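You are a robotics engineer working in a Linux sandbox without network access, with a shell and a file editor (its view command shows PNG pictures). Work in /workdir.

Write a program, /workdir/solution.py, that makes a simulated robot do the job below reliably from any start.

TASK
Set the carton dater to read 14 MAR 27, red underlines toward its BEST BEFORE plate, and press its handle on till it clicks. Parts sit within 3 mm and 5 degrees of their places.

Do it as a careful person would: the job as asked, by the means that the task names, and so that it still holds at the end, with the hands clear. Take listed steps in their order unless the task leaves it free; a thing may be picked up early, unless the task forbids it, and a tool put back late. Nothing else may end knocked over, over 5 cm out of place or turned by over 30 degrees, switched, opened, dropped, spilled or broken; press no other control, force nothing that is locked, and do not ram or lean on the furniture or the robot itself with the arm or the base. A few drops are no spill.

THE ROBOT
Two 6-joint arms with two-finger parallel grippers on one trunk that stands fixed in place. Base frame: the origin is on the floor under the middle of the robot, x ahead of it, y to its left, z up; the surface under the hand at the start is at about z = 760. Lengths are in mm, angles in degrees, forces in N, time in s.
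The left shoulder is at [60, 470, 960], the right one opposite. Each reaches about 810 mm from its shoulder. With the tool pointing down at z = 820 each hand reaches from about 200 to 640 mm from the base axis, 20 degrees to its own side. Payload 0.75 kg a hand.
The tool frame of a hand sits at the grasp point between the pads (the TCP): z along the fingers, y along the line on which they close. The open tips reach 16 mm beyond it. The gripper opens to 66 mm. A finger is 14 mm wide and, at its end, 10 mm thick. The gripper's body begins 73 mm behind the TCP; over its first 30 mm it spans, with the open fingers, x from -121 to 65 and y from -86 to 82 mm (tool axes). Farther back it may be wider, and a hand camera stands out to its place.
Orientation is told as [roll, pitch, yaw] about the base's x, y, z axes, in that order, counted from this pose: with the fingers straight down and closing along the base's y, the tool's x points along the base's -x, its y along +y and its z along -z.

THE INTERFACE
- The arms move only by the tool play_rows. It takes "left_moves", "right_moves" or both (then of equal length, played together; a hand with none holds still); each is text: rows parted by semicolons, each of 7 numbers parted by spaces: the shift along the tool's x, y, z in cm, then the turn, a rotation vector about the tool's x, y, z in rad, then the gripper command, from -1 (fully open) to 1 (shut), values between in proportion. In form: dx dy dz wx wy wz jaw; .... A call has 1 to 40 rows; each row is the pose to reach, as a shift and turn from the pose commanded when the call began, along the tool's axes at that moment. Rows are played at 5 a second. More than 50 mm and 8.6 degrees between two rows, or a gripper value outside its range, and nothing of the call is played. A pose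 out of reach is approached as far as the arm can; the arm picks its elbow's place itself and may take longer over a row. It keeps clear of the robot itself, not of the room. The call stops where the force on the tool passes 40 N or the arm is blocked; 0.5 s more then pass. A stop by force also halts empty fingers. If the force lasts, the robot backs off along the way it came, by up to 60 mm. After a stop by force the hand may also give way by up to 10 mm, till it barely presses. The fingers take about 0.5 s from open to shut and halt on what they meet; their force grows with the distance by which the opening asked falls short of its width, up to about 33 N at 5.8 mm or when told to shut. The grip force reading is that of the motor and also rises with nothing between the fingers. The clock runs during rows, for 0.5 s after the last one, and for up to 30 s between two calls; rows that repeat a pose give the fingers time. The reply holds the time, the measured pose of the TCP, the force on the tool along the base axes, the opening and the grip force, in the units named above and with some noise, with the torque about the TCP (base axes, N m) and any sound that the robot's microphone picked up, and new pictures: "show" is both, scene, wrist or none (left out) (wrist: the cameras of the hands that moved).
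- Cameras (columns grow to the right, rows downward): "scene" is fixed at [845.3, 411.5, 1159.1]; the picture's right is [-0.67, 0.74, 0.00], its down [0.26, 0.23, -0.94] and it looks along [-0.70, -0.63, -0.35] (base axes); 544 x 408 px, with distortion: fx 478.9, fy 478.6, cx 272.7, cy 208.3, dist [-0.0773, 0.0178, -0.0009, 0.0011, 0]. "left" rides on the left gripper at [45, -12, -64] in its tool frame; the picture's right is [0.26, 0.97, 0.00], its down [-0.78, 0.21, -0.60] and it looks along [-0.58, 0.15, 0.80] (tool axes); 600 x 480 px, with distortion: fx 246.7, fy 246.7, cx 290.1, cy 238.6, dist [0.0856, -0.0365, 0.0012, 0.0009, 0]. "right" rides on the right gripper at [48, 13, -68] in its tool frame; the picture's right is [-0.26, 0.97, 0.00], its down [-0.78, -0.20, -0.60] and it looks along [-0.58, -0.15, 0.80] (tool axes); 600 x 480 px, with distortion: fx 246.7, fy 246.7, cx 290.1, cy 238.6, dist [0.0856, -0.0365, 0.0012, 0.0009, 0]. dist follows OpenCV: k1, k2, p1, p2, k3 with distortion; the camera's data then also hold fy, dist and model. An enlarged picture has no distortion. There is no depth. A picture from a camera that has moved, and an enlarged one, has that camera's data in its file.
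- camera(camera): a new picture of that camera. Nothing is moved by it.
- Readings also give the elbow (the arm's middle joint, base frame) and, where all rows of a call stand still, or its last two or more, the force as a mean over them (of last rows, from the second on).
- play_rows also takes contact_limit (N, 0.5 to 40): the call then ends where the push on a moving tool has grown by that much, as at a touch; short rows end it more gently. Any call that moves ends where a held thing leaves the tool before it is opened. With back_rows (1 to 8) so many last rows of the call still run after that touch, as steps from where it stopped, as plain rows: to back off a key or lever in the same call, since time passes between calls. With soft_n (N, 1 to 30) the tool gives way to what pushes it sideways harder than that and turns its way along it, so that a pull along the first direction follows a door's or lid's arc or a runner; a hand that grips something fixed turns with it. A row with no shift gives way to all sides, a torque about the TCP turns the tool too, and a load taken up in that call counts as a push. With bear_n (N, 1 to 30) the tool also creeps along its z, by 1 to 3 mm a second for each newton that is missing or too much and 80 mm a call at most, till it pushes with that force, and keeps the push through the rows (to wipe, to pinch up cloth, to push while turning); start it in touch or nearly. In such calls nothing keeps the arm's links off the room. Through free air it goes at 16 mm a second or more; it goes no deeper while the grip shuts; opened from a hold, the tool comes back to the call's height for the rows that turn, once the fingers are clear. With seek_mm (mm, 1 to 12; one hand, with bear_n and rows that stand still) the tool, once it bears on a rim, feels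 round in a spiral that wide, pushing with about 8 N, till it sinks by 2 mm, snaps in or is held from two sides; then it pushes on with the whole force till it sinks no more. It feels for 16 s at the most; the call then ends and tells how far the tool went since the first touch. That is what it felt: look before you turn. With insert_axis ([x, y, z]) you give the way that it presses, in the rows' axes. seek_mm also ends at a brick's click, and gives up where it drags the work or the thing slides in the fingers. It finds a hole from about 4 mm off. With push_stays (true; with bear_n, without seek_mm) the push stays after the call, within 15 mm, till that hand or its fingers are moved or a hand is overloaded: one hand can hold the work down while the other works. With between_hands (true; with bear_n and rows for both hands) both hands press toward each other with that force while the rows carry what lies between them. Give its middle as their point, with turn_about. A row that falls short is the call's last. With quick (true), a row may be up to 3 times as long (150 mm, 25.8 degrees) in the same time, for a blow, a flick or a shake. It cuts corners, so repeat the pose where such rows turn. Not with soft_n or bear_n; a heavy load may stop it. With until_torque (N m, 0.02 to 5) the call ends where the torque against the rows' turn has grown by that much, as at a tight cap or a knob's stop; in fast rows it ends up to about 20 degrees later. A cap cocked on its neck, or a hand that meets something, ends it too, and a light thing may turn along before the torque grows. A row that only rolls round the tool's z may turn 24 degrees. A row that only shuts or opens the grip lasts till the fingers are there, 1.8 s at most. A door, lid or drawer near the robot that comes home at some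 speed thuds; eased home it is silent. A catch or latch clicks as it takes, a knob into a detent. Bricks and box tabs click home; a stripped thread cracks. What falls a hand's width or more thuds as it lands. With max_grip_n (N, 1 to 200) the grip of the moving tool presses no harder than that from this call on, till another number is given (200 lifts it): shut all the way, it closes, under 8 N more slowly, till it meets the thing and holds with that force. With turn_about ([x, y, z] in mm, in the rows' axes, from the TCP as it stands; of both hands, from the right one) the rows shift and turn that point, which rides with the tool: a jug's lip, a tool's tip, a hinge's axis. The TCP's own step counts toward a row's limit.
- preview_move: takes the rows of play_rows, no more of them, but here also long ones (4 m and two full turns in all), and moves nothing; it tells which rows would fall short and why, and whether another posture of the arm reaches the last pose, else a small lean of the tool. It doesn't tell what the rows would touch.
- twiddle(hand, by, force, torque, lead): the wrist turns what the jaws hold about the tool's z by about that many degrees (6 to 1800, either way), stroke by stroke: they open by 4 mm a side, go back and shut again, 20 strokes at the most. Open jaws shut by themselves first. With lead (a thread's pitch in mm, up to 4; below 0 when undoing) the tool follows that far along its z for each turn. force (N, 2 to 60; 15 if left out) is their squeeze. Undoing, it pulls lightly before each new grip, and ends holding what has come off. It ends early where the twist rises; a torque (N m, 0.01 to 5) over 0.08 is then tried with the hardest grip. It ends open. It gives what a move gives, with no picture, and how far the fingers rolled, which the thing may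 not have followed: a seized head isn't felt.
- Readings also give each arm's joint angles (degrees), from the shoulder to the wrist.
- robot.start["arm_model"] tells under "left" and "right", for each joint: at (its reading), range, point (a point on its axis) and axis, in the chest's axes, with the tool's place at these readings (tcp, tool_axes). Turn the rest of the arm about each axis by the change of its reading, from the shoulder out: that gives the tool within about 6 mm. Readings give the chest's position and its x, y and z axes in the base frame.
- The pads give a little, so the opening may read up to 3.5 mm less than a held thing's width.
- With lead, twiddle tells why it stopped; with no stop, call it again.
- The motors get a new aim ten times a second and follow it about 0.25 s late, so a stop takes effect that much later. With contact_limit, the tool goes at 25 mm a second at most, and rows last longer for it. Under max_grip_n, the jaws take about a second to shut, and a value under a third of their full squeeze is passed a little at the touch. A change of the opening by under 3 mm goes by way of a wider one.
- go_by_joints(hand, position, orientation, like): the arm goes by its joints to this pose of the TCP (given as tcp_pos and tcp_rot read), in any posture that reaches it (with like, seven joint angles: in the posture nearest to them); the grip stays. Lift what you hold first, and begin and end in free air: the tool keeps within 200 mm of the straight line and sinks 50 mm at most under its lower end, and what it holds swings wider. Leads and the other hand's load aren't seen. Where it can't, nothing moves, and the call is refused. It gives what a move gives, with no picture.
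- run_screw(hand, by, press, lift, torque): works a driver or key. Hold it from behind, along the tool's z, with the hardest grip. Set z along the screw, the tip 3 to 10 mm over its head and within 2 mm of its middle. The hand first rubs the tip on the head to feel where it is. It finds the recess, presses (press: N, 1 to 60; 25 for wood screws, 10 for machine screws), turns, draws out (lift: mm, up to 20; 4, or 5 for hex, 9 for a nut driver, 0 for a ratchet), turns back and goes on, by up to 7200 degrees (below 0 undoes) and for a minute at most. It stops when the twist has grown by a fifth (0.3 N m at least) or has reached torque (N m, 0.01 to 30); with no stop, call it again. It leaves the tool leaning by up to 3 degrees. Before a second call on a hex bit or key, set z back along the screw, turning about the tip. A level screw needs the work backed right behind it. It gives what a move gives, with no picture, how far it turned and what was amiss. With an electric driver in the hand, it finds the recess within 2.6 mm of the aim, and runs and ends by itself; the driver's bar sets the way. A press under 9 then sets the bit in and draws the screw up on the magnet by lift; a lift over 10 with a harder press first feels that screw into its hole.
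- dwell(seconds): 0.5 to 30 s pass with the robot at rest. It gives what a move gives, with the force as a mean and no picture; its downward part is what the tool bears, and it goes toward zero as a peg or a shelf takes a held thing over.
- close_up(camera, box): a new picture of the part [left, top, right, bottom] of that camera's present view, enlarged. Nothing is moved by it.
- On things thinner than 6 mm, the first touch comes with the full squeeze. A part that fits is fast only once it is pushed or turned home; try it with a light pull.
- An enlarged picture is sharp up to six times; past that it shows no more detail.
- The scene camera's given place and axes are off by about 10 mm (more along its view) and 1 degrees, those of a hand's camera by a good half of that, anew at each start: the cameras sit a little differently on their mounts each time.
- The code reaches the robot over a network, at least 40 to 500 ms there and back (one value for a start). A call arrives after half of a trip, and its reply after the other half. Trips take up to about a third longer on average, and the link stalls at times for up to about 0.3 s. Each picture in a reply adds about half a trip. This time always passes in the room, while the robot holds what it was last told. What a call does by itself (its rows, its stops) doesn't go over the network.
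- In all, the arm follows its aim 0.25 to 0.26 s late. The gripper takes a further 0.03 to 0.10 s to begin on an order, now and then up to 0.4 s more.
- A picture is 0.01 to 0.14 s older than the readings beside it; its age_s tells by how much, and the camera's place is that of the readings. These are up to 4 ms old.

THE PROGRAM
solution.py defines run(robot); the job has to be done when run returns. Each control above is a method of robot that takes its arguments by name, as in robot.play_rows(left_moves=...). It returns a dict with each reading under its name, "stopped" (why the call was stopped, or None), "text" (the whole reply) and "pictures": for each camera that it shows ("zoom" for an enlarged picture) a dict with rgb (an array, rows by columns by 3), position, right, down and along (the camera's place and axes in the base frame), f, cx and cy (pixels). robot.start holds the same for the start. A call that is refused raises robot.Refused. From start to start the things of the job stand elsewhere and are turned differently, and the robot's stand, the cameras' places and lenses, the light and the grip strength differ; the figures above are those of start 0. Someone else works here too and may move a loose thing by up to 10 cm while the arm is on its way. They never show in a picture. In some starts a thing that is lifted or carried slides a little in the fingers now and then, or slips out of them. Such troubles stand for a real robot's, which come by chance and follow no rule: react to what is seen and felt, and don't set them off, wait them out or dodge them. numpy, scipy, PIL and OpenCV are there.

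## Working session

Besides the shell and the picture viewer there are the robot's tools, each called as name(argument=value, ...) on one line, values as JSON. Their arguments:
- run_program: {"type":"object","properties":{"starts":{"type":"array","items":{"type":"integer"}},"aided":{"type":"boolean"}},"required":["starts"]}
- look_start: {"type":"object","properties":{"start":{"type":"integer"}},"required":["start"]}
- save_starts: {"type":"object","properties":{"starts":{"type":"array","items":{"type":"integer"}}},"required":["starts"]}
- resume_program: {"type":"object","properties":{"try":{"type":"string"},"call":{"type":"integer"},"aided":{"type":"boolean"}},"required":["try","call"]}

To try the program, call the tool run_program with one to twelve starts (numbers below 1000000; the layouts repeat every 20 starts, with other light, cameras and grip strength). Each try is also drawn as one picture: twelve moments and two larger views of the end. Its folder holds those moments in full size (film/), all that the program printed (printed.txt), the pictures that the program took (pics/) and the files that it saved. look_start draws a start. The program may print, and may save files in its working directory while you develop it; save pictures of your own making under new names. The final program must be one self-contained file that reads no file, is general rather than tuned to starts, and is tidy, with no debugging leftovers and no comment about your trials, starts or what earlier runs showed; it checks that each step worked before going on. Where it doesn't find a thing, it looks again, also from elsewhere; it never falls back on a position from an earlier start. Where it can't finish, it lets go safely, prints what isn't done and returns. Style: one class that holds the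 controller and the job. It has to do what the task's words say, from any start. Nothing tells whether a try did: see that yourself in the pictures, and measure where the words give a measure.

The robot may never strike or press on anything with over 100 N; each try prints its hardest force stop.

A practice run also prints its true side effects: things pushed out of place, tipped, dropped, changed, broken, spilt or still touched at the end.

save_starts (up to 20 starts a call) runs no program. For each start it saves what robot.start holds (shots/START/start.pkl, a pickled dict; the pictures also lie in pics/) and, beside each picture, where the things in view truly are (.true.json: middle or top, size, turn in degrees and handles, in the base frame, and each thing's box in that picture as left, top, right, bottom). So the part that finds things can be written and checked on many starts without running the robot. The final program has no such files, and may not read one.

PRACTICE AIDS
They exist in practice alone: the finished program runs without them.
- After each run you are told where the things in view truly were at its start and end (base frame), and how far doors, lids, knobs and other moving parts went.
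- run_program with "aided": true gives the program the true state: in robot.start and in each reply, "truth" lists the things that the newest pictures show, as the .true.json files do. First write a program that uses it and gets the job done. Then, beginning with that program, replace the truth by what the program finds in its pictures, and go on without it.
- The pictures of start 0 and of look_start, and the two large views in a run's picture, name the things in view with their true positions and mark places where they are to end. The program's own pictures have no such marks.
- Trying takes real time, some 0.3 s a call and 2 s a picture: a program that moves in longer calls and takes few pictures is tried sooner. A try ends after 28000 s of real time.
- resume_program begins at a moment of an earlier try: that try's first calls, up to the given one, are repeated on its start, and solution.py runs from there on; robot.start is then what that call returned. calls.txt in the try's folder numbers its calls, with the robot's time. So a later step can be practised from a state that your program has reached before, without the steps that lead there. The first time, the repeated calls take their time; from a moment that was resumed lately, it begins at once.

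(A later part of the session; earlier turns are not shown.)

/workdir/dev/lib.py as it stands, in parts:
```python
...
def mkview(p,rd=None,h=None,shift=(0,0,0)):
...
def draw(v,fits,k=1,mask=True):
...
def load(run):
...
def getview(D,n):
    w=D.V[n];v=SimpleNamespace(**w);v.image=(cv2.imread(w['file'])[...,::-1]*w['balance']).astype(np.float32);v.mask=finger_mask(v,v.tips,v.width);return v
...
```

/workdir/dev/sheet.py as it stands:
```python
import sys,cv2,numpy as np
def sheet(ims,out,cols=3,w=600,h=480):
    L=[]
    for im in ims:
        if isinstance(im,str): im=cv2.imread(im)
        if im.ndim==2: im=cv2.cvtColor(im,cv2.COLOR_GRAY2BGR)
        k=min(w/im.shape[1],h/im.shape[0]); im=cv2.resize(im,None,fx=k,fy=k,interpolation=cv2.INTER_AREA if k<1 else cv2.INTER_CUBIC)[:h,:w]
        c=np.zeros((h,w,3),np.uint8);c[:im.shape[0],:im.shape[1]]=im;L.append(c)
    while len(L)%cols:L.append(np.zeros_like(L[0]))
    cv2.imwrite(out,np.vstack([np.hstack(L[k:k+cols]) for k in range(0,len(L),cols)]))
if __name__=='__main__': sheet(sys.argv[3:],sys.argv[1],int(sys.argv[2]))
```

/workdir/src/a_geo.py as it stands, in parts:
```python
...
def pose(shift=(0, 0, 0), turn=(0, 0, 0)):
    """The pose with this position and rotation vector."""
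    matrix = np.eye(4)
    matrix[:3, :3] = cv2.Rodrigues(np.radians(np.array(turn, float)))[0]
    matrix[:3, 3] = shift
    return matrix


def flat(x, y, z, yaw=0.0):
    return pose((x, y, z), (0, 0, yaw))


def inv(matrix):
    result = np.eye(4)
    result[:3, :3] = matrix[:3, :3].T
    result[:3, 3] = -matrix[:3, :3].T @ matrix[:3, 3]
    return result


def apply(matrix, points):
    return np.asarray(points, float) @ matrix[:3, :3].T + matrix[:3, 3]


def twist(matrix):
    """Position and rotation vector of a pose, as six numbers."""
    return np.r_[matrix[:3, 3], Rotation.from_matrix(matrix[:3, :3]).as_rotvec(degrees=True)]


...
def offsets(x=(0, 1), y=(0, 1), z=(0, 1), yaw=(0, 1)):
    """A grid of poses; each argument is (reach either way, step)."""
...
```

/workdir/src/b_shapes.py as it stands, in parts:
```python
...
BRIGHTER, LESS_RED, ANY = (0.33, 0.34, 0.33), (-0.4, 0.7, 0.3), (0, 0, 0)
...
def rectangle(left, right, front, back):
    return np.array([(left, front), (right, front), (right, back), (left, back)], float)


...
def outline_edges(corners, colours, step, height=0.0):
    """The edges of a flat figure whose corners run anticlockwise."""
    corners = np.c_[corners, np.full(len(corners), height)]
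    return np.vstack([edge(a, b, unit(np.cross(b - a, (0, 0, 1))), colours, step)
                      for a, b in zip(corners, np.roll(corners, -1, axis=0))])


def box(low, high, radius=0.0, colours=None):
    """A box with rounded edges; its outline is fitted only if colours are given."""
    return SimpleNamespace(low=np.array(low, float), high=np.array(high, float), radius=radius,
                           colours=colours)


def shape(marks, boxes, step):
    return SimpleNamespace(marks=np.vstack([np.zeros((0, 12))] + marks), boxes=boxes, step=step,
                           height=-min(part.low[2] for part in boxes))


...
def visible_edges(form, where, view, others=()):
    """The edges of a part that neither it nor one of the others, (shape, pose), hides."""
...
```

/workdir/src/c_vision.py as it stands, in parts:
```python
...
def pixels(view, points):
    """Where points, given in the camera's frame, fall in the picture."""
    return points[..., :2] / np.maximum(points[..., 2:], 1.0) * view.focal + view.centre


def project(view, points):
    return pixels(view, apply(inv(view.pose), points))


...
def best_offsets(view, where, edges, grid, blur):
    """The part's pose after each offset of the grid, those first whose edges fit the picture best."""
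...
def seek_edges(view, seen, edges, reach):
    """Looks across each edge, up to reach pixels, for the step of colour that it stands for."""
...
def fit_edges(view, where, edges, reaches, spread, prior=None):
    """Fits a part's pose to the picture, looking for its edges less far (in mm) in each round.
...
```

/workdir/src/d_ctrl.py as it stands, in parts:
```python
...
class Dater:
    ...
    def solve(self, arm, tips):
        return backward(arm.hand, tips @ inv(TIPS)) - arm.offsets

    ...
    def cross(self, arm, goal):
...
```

View /workdir/dev/a.png

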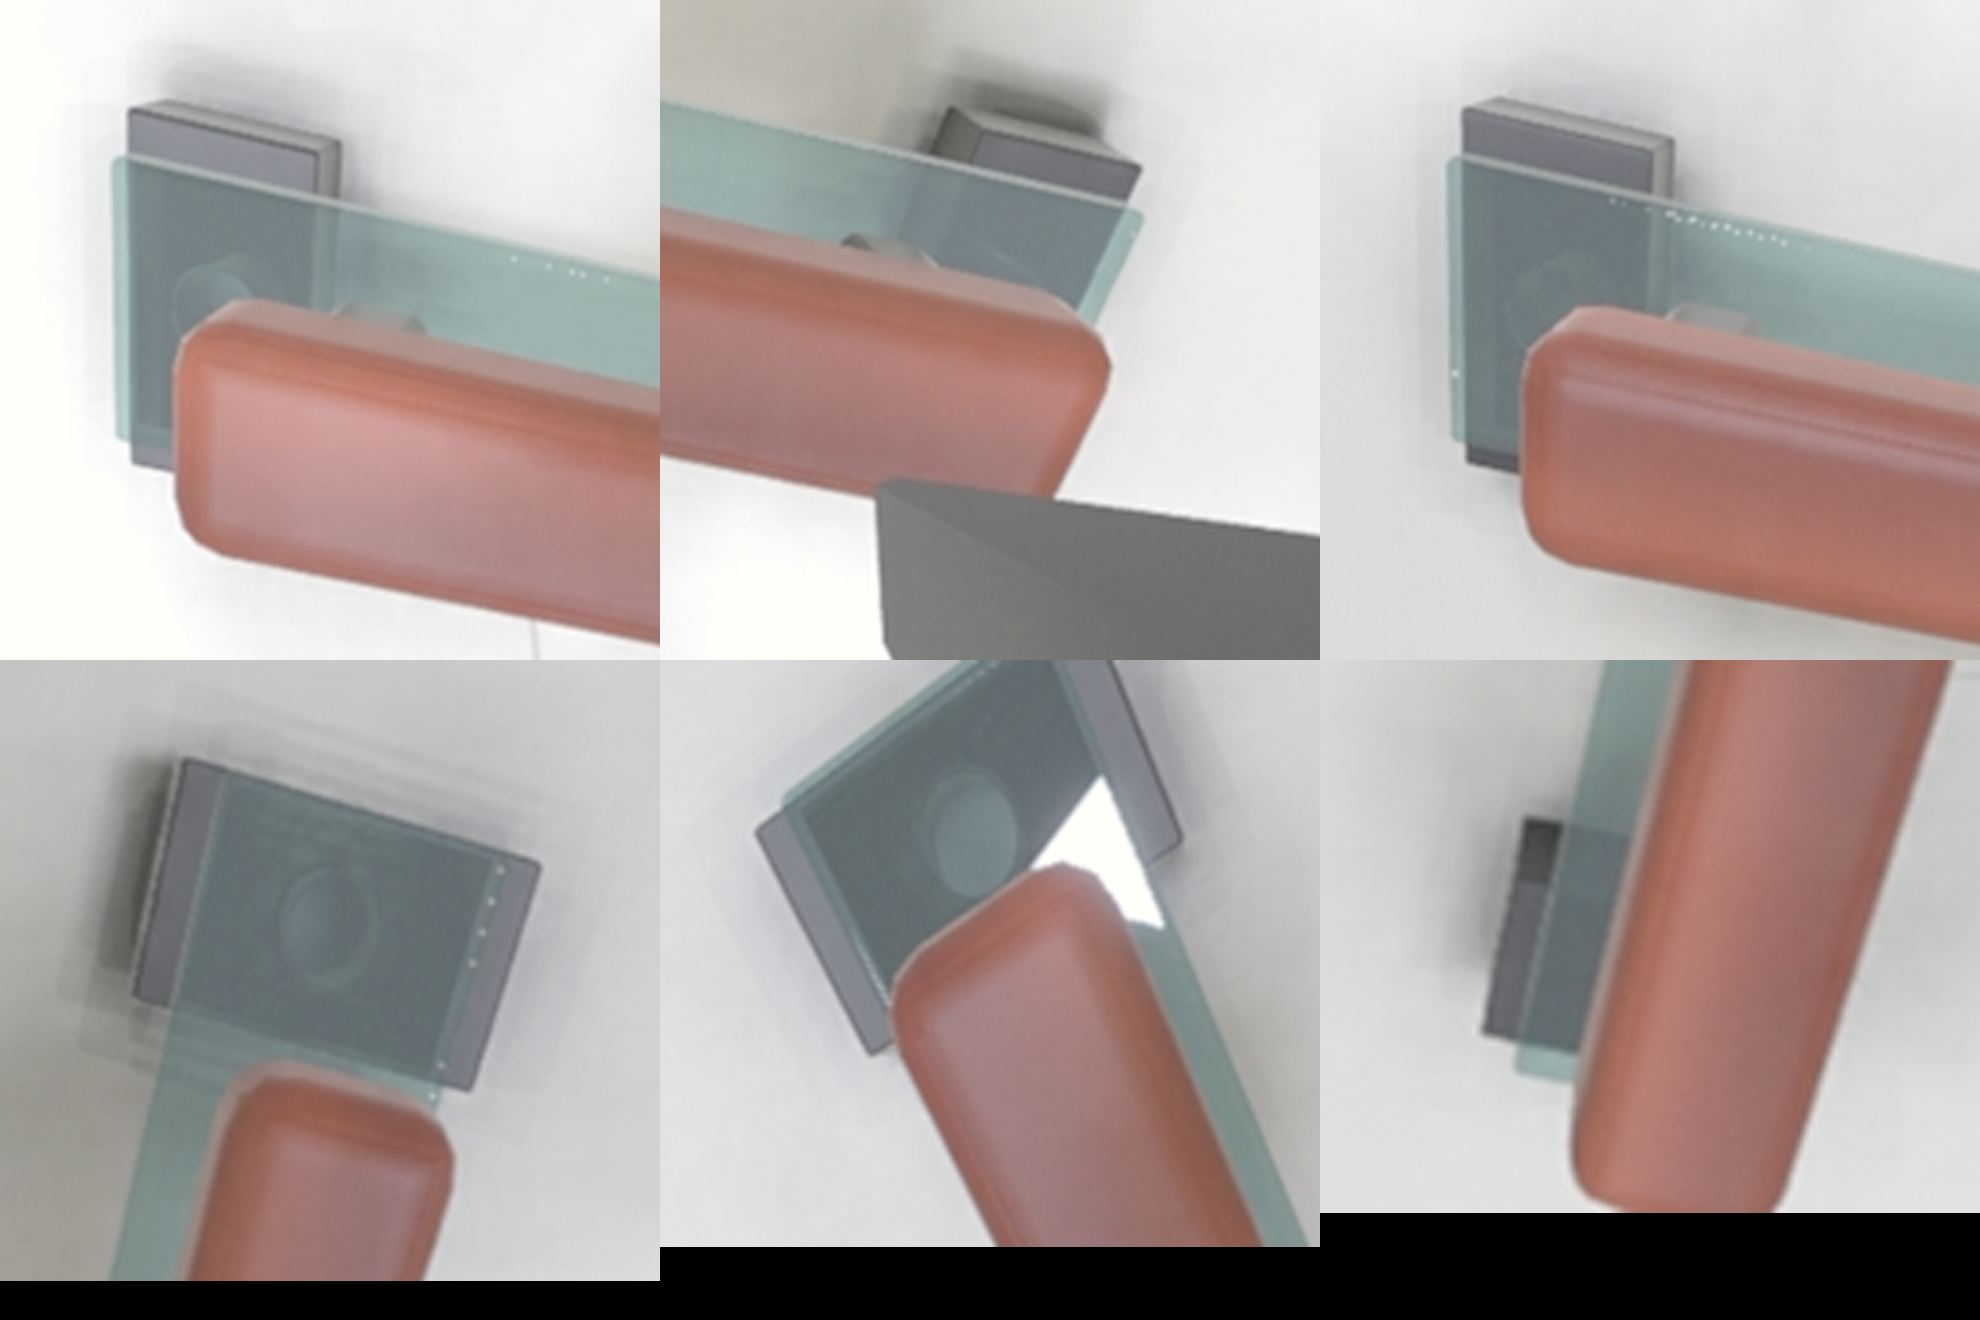

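```bash
cd /workdir/dev; cat > geofit.py <<'E'
from lib import *
def geofit(build,p0,psig,views,poses,sig,reaches,iters=3,verbose=True):
    """build(p,k)->shape; poses[k] initial pose for views[k]; sig[k] prior spread"""
    p=np.array(p0,float);n=len(p);X=np.zeros((len(views),6));P0=list(poses)
    for reach in reaches:
        H=np.diag(1/np.r_[psig,np.ravel(sig)]**2);z=np.r_[p-p0,X.ravel()];g=-H@z;fits=[];rows=[]
        for k,v in enumerate(views):
            T=P0[k]@pose(X[k,:3],X[k,3:]);E=visible_edges(build(p,k),T,v,getattr(v,'others',()));seen=inv(v.pose)@T;sc=v.focal/seen[2,3]
            nor,tg,found,clear=seek_edges(v,seen,E,max(2,reach*sc));pts=apply(seen,E[:,:3]);e=tg-(pixels(v,pts)*nor).sum(1)
            pull=(np.c_[nor,-(nor*pts[:,:2]).sum(1)/pts[:,2]]*v.focal/pts[:,2:])@seen[:3,:3]
            J=np.zeros((len(E),len(z)));J[:,n+6*k:n+6*k+6]=np.c_[pull,np.radians(np.cross(E[:,:3],pull))]
            for j in range(n):
                q=p.copy();q[j]+=1e-3;E2=visible_edges(build(q,k),T,v,getattr(v,'others',()))
                d=np.linalg.norm(E[:,None,:3]-E2[None,:,:3],axis=2);dd=(E2[d.argmin(1),:3]-E[:,:3])/1e-3*(d.min(1)<.01)[:,None]
                J[:,j]=(dd*pull).sum(1)
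            rows.append((J/sc,e/sc,found&clear,max(.06,.4/sc)));fits.append(SimpleNamespace(pose=T,edges=E,good=found&clear&(abs(e)<max(1,.2*sc))))
        dz=np.zeros(len(z))
        for it in range(6):
            A=H.copy();b=g.copy()
            for J,e,ok,s in rows:
                w=ok/(1+((e-J@dz)/max(1.5*s,.7*reach/(1+it)))**2)**2/s**2/4;A+=J.T@(J*w[:,None]);b+=J.T@(w*e)
            dz=np.linalg.solve(A,b)
        p+=dz[:n];X+=dz[n:].reshape(-1,6)
        if verbose: print(reach,p,[round(float(f.good.mean()),2) for f in fits])
    return p,X,fits
E
cat > t14.py <<'E'
from geofit import *
D=load('009_start1');V=[getview(D,n) for n in(37,38,39,40,41)]
def build(p,k):
    gx,gy,gz,r,f0,f1,fy,fz,bx,by,bz,p0,p1,py=p
    B=[box((-gx,-gy,-gz),(gx,gy,0),r,(-1,1,0))]
    for s in(1,-1):
        B+=[box((min(s*p0,s*p1),-py,-67.5+bz),(max(s*p0,s*p1),py,-gz),.5,BRIGHTER),box((min(s*f0,s*f1),-fy,-67.5),(max(s*f0,s*f1),fy,-67.5+fz),.3,BRIGHTER)]
    return shape([outline_edges(rectangle(-bx,bx,-by,by),(1,0,0),1.5,-67.5+bz-1)],B,1.5)
p0=[58,10,16,4,58,78,18,14.5,78,14,17.5,42,50,4]
H=flat(389.5,-417,827.5,162.7);P=[H]*5
log,pics=pickle.load(open('../runs/007_start4/data.pkl','rb'))
for p in pics[13:20]:
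    v=mkview(p[3],p[4],'right');t=[t for t in p[5] if t['name']=='dater handle'][0];V.append(v);P.append(flat(*t['centre'][:2],827.5,t['yaw']))
for k,v in enumerate(V):
    S=build(p0,0)
    for _ in range(2):
        T=best_offsets(v,P[k],visible_edges(S,P[k],v),offsets((12,1.5),(12,1.5),(0,1) if k<5 else (9,3),(4,2)),1.2)[0]
        P[k]=fit_edges(v,T,visible_edges(S,T,v),(4,3,2),(5,5,.5,.3,.3,3) if k<5 else (5,5,5,4,4,4)).pose
sig=[(3,3,.7,.4,.4,2)]*5+[(5,5,5,3,3,3)]*7
p,X,F=geofit(build,p0,[3]*14,V,P,sig,(3,3,2,1.5,1,1,.7,.7,.5))
for f in F: print(twist(inv(H)@f.pose))
sheet([draw(v,[f],1,False) for v,f in zip(V,F)],'a.png',4,500,400)
E
python t14.py
```

```text
3 [59.47  9.95 16.57  5.35 58.27 78.67 18.22 13.22 78.52 14.42 17.94 43.15 51.57  3.09] [0.87, 0.7, 0.72, 0.73, 0.71, 0.59, 0.61, 0.62, 0.53, 0.58, 0.58, 0.38]
3 [59.29  9.86 15.96  3.42 58.3  78.36 18.2  13.07 78.65 14.39 18.09 43.68 51.64  4.06] [0.85, 0.57, 0.51, 0.75, 0.73, 0.67, 0.6, 0.58, 0.36, 0.31, 0.45, 0.27]
2 [59.18  9.85 15.87  3.53 58.19 78.1  18.12 13.4  78.61 14.31 18.34 43.73 51.67  4.05] [0.87, 0.79, 0.78, 0.78, 0.73, 0.7, 0.64, 0.66, 0.62, 0.62, 0.67, 0.42]
1.5 [59.22  9.9  16.08  3.85 58.15 78.24 18.19 12.99 78.55 14.34 18.15 43.75 51.63  4.07] [0.81, 0.82, 0.83, 0.78, 0.73, 0.72, 0.68, 0.65, 0.58, 0.67, 0.66, 0.47]
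1 [59.17  9.92 16.14  3.98 58.14 78.31 18.25 12.64 78.55 14.37 17.93 43.76 51.59  4.07] [0.89, 0.81, 0.8, 0.81, 0.73, 0.69, 0.67, 0.58, 0.56, 0.66, 0.65, 0.44]
1 [59.22  9.98 16.38  4.31 58.14 78.36 18.3  12.39 78.54 14.38 17.8  43.74 51.56  4.09] [0.9, 0.81, 0.78, 0.82, 0.73, 0.66, 0.64, 0.58, 0.56, 0.66, 0.65, 0.43]
0.7 [59.24 10.   16.37  4.41 58.13 78.46 18.36 12.13 78.55 14.4  17.74 43.62 51.44  4.18] [0.88, 0.8, 0.77, 0.82, 0.74, 0.7, 0.63, 0.57, 0.57, 0.67, 0.65, 0.44]
0.7 [59.28 10.01 16.57  4.59 58.08 78.45 18.38 12.07 78.57 14.39 17.66 43.49 51.31  4.18] [0.89, 0.81, 0.77, 0.82, 0.71, 0.7, 0.62, 0.59, 0.57, 0.66, 0.65, 0.44]
0.5 [59.29 10.03 16.76  4.76 58.03 78.43 18.39 12.05 78.56 14.39 17.58 43.44 51.24  4.19] [0.89, 0.81, 0.78, 0.82, 0.72, 0.71, 0.62, 0.64, 0.59, 0.66, 0.66, 0.43]
[-0.    1.78  1.11 -0.95  0.83 -0.15]
[-1.66  2.4   3.64 -2.19 -0.48  0.02]
[-1.21  0.77  3.67  0.62 -0.3   0.06]
[-1.84  1.34 -0.81 -0.72 -0.73 -0.02]
[-1.46  1.6   0.16  0.39  0.27 -0.15]
[  12.15  -91.25   -2.38    0.09    1.78 -135.55]
[  10.96  -91.07   -1.72   -1.37    1.35 -135.48]
[  12.33  -92.49   -1.     -0.08    1.79 -135.47]
[   7.54  -93.26    1.89    2.3    -0.71 -135.39]
[   9.6   -93.34    4.95    2.5    -2.05 -135.53]
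[   3.94  -93.88    4.5     5.1    -4.98 -134.61]
[  18.69  -84.3    -4.89   -0.76    2.77 -135.21]
```

View /workdir/dev/a.png

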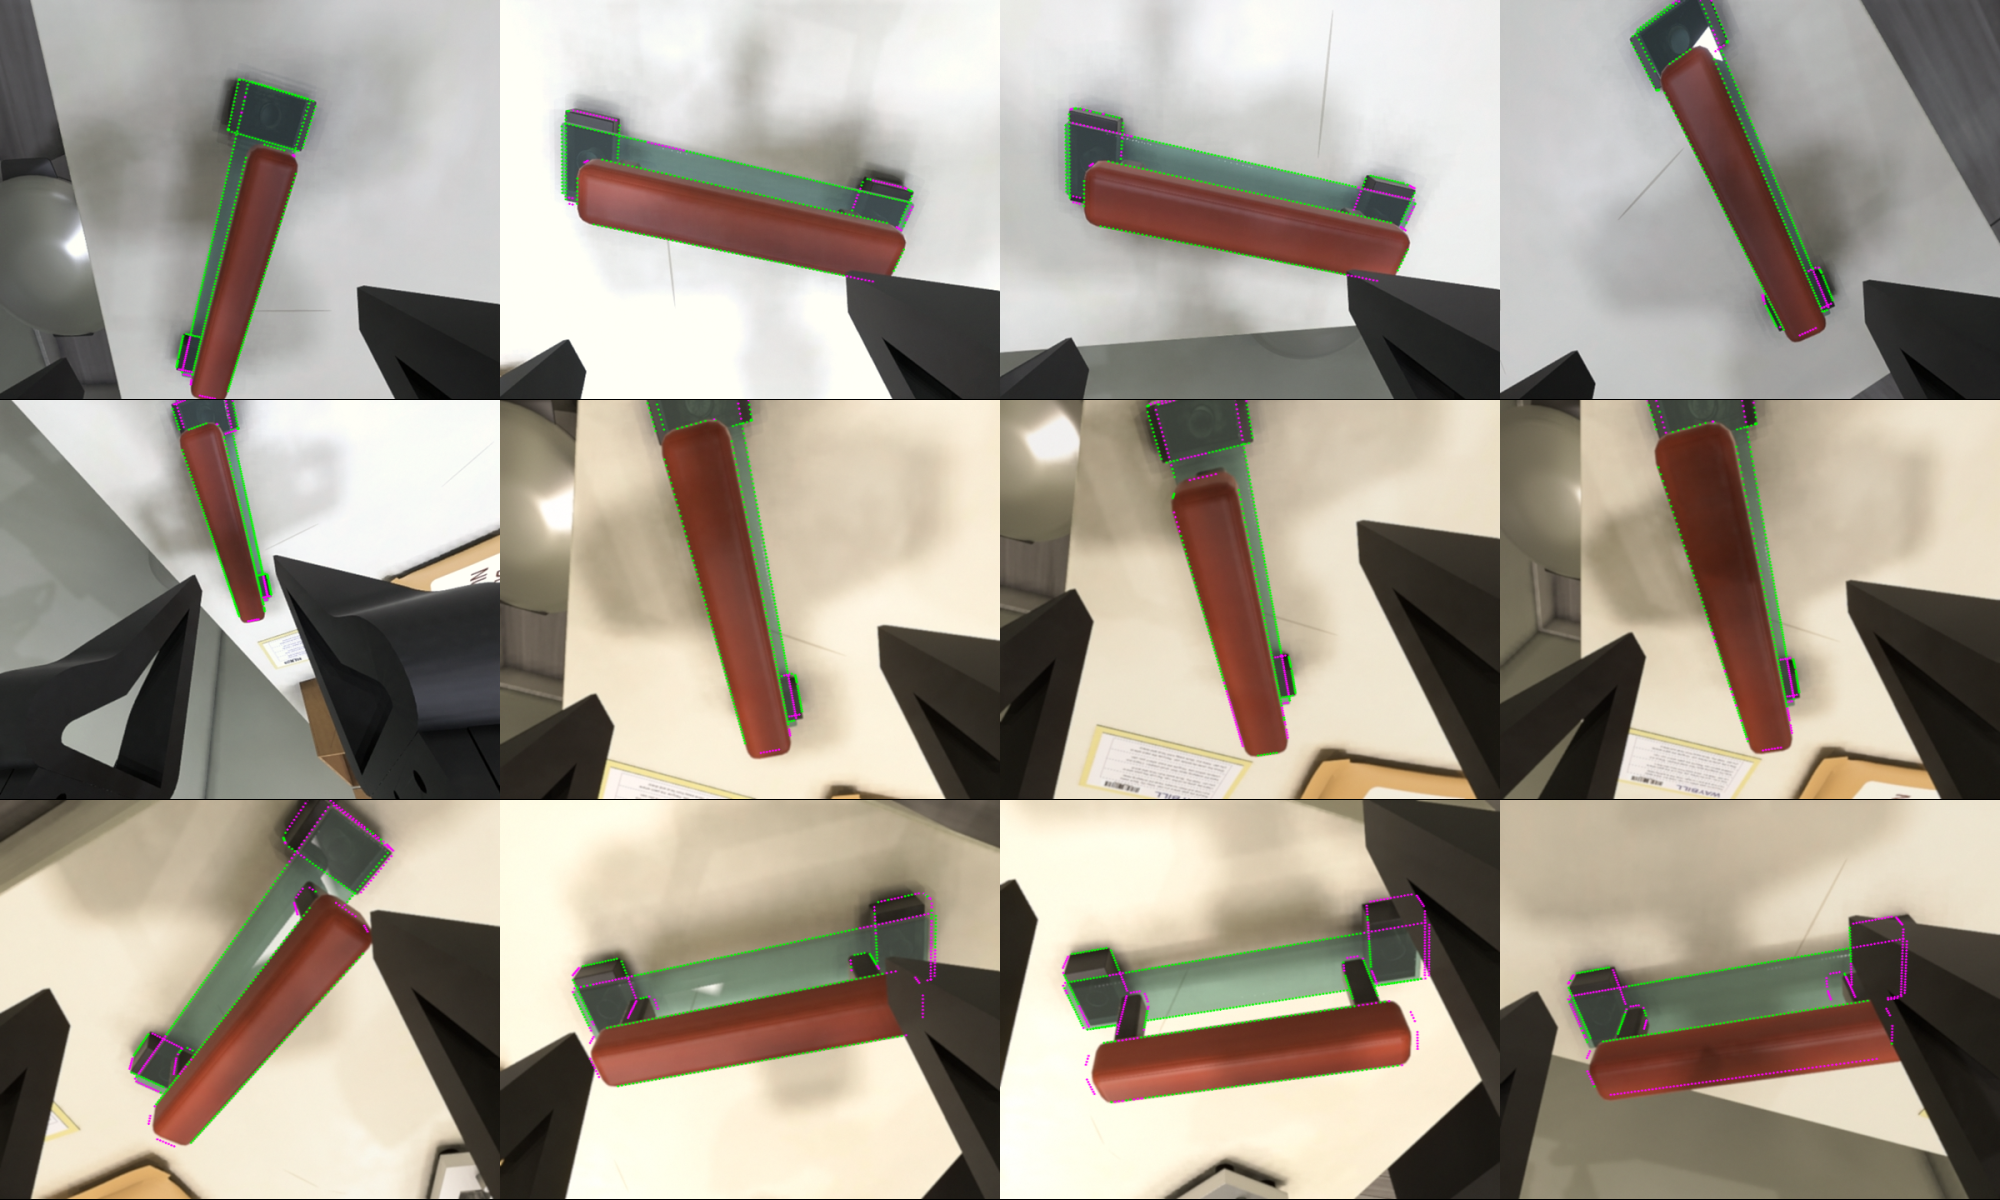

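```bash
cd /workdir/dev; cat > t14.py <<'E'
from geofit import *
D=load('009_start1');V=[getview(D,n) for n in(37,38,39,40,41)]
def build(p,k):
    gx,gy,gz,r,f0,f1,fy,fz,bx,by,bz,p0,p1,py,hh=p
    B=[box((-gx,-gy,hh-67.5-gz),(gx,gy,hh-67.5),r,(-1,1,0))]
    for s in(1,-1):
        B+=[box((min(s*p0,s*p1),-py,-67.5+bz),(max(s*p0,s*p1),py,hh-67.5-gz),.5,BRIGHTER),box((min(s*f0,s*f1),-fy,-67.5),(max(s*f0,s*f1),fy,-67.5+fz),.3,BRIGHTER)]
    return shape([outline_edges(rectangle(-bx,bx,-by,by),(1,0,0),1.5,-67.5+bz-1)],B,1.5)
# hand-picked corners in the side view
log,pics=pickle.load(open('../runs/007_start4/data.pkl','rb'))
sheet([((pics[k][3]['rgb'][130:390,60:530,::-1]/255)**.55*255).astype(np.uint8) for k in(18,)],'a.png',1,1880,1040)
print({k:v for k,v in pics[18][3].items() if k!='rgb'})
E
python t14.py
```

```text
{'position': array([ 468.2, -463.3,  942.7]), 'right': array([-0.97, -0.26,  0.03]), 'down': array([-0.19,  0.78,  0.6 ]), 'along': array([-0.17,  0.57, -0.8 ]), 'f': 604.1, 'cx': 245.9, 'cy': 152.5, 'age_s': 0.025}
```

View /workdir/dev/a.png

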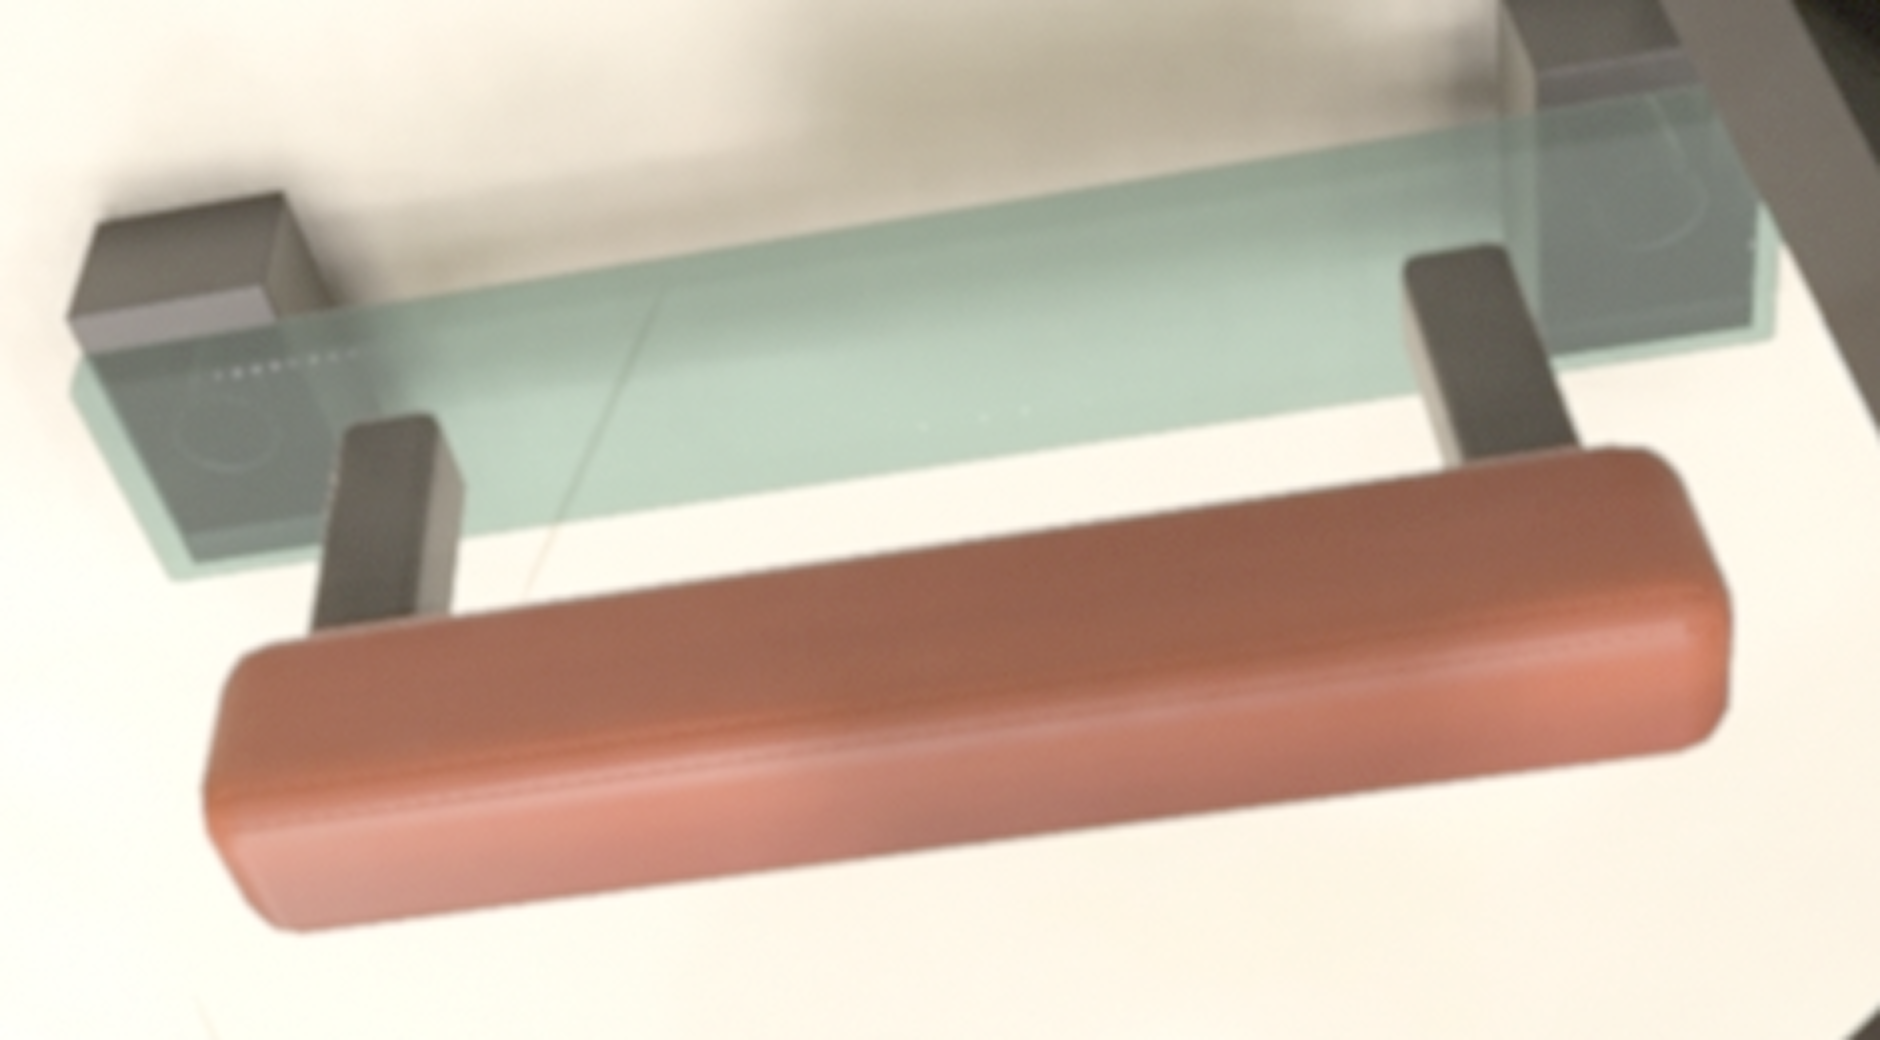

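```bash
cd /workdir/dev; cat >> t14.py <<'E'
v=mkview(pics[18][3],pics[18][4],'right')
U=(np.array([(100,222),(283,192),(70,320),(260,287),(192,560),(1533,72),(1752,325),(172,582),(1772,338),(343,430),(434,413),(1403,262),(1502,243)])+.5)/4-.5+(60,130)
t=[t for t in pics[18][5] if t['name']=='dater handle'][0];T0=flat(*t['centre'][:2],760,t['yaw'])
if apply(inv(T0),v.pose[:3,3])[1]>0:T0=T0@flat(0,0,0,180)
def res(z):
    fz,by,bz,f0,p0,p1,py=z[6:];P=np.array([(78,-18,0),(f0,-18,0),(78,-18,fz),(f0,-18,fz),(78,18,fz),(-f0,-18,fz),(-78,18,fz),(78,by,bz),(-78,by,bz),(p1,-py,bz),(p0,-py,bz),(-p0,-py,bz),(-p1,-py,bz)])
    return np.r_[(project(v,apply(T0@pose(z[:3],z[3:6]),P))-U).ravel(),(z[7]-14.3)*3,(z[3:6])/2]
s=least_squares(res,[0,0,0,0,0,0,14,14,18,58,43,51,4]);print(s.x,s.fun)
T18=T0@pose(s.x[:3],s.x[3:6])@pose((0,0,67.5))
p0=[58,10,20,4,58,78,18,s.x[6],78,14,s.x[8],*s.x[10:],67.5]
H=flat(388.5,-415.5,827.5,162.7);P=[H]*5
for p in pics[13:20]:
    V.append(mkview(p[3],p[4],'right'));P.append(T18)
for k,v in enumerate(V):
    S=build(p0,0);c=[]
    for T in best_offsets(v,P[k],visible_edges(S,P[k],v),offsets((12,1.5),(12,1.5),(0,1) if k<5 else (9,3),(4,2)),1.2)[:12]:
        c.append(fit_edges(v,T,visible_edges(S,T,v),(3,2,1),(5,5,.5,.3,.3,3) if k<5 else (5,5,5,2,2,4)))
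    P[k]=max(c,key=lambda f:f.count).pose
sig=[(3,3,.7,.4,.4,2)]*5+[(5,5,5,3,3,3)]*7
p,X,F=geofit(build,p0,[3]*15,V,P,sig,(3,3,2,1.5,1,1,.7,.7,.5))
for k,f in enumerate(F): print(twist(inv(H if k<5 else T18)@f.pose))
sheet([draw(v,[f],1,False) for v,f in zip(V,F)],'a.png',4,500,400)
E
python t14.py
```

```text
{'position': array([ 468.2, -463.3,  942.7]), 'right': array([-0.97, -0.26,  0.03]), 'down': array([-0.19,  0.78,  0.6 ]), 'along': array([-0.17,  0.57, -0.8 ]), 'f': 604.1, 'cx': 245.9, 'cy': 152.5, 'age_s': 0.025}
[ 5.11 -0.32 -0.86 -1.07  1.74 -2.41 13.71 14.1  19.37 58.47 45.34 54.25  3.39] [-1.21  0.09 -0.24 -0.54 -1.33 -0.43  0.03 -0.42  1.83  0.95 -0.08 -0.3  -0.58  0.49  0.93  0.04 -0.22  0.47  0.46 -0.34  0.11  0.34 -0.03 -0.49  0.49  0.23 -0.6  -0.54  0.87 -1.2 ]
3 [59.47  9.87 18.61  4.   58.68 78.73 18.16 14.43 79.13 14.38 19.3  45.9  54.32  3.81 68.94] [0.83, 0.63, 0.58, 0.71, 0.66, 0.62, 0.6, 0.63, 0.5, 0.44, 0.45, 0.44]
3 [60.03  9.92 19.23  4.77 58.83 78.85 18.18 14.48 79.44 14.45 19.34 45.88 54.42  3.87 69.19] [0.82, 0.76, 0.78, 0.79, 0.73, 0.66, 0.65, 0.64, 0.61, 0.63, 0.57, 0.33]
2 [60.28  9.95 19.22  4.89 58.85 78.71 18.12 14.76 79.3  14.32 19.52 45.62 54.39  3.81 68.72] [0.83, 0.84, 0.86, 0.84, 0.76, 0.72, 0.67, 0.69, 0.66, 0.7, 0.65, 0.28]
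1.5 [60.41  9.95 19.26  4.87 58.87 78.9  18.11 14.48 79.17 14.28 20.18 45.61 54.34  3.7  68.53] [0.81, 0.85, 0.86, 0.83, 0.77, 0.74, 0.68, 0.71, 0.61, 0.7, 0.62, 0.43]
1 [60.63  9.95 19.44  4.86 58.89 79.05 18.08 14.27 79.08 14.23 20.82 45.53 54.31  3.45 68.07] [0.91, 0.87, 0.85, 0.88, 0.77, 0.74, 0.69, 0.71, 0.61, 0.69, 0.6, 0.58]
1 [60.68  9.95 19.4   4.78 58.9  79.03 18.09 14.37 79.05 14.19 20.92 45.53 54.28  3.38 67.92] [0.93, 0.92, 0.88, 0.88, 0.77, 0.75, 0.71, 0.72, 0.71, 0.68, 0.63, 0.59]
0.7 [60.7   9.94 19.36  4.72 58.91 79.03 18.09 14.4  79.06 14.18 20.96 45.55 54.27  3.36 67.85] [0.92, 0.91, 0.8, 0.88, 0.77, 0.75, 0.71, 0.72, 0.73, 0.67, 0.63, 0.58]
0.7 [60.7   9.94 19.32  4.68 58.91 79.04 18.09 14.41 79.06 14.17 20.97 45.55 54.28  3.34 67.82] [0.92, 0.91, 0.79, 0.88, 0.77, 0.75, 0.71, 0.72, 0.73, 0.67, 0.63, 0.58]
0.5 [60.7   9.94 19.3   4.65 58.91 79.04 18.09 14.41 79.06 14.17 20.97 45.57 54.28  3.34 67.8 ] [0.92, 0.91, 0.79, 0.88, 0.77, 0.75, 0.71, 0.72, 0.73, 0.67, 0.64, 0.58]
[-3.26  2.66  0.07 -0.43 -0.45 -0.07]
[-2.41  2.01 -0.27 -0.24 -0.14 -0.07]
[-3.33  3.32 -0.16 -0.65 -0.69 -0.05]
[-1.67  2.52 -0.31 -0.61 -0.18 -0.03]
[-4.34  2.92 -0.93 -0.08 -0.59 -0.15]
[-7.15 -6.32 -1.4   0.08 -0.62 -0.48]
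[-6.21 -7.38 -2.18  0.07 -0.79 -0.38]
[-6.41 -5.36 -0.81  0.01 -0.7  -0.36]
[-2.84 -5.35 -2.12  0.48 -0.32 -0.3 ]
[-3.76 -0.17 -2.44 -3.11 -0.66 -0.55]
[-0.16  1.56 -2.24  0.15 -0.26 -0.3 ]
[-12.68  -5.78   0.21   3.98  -0.66  -0.57]
```

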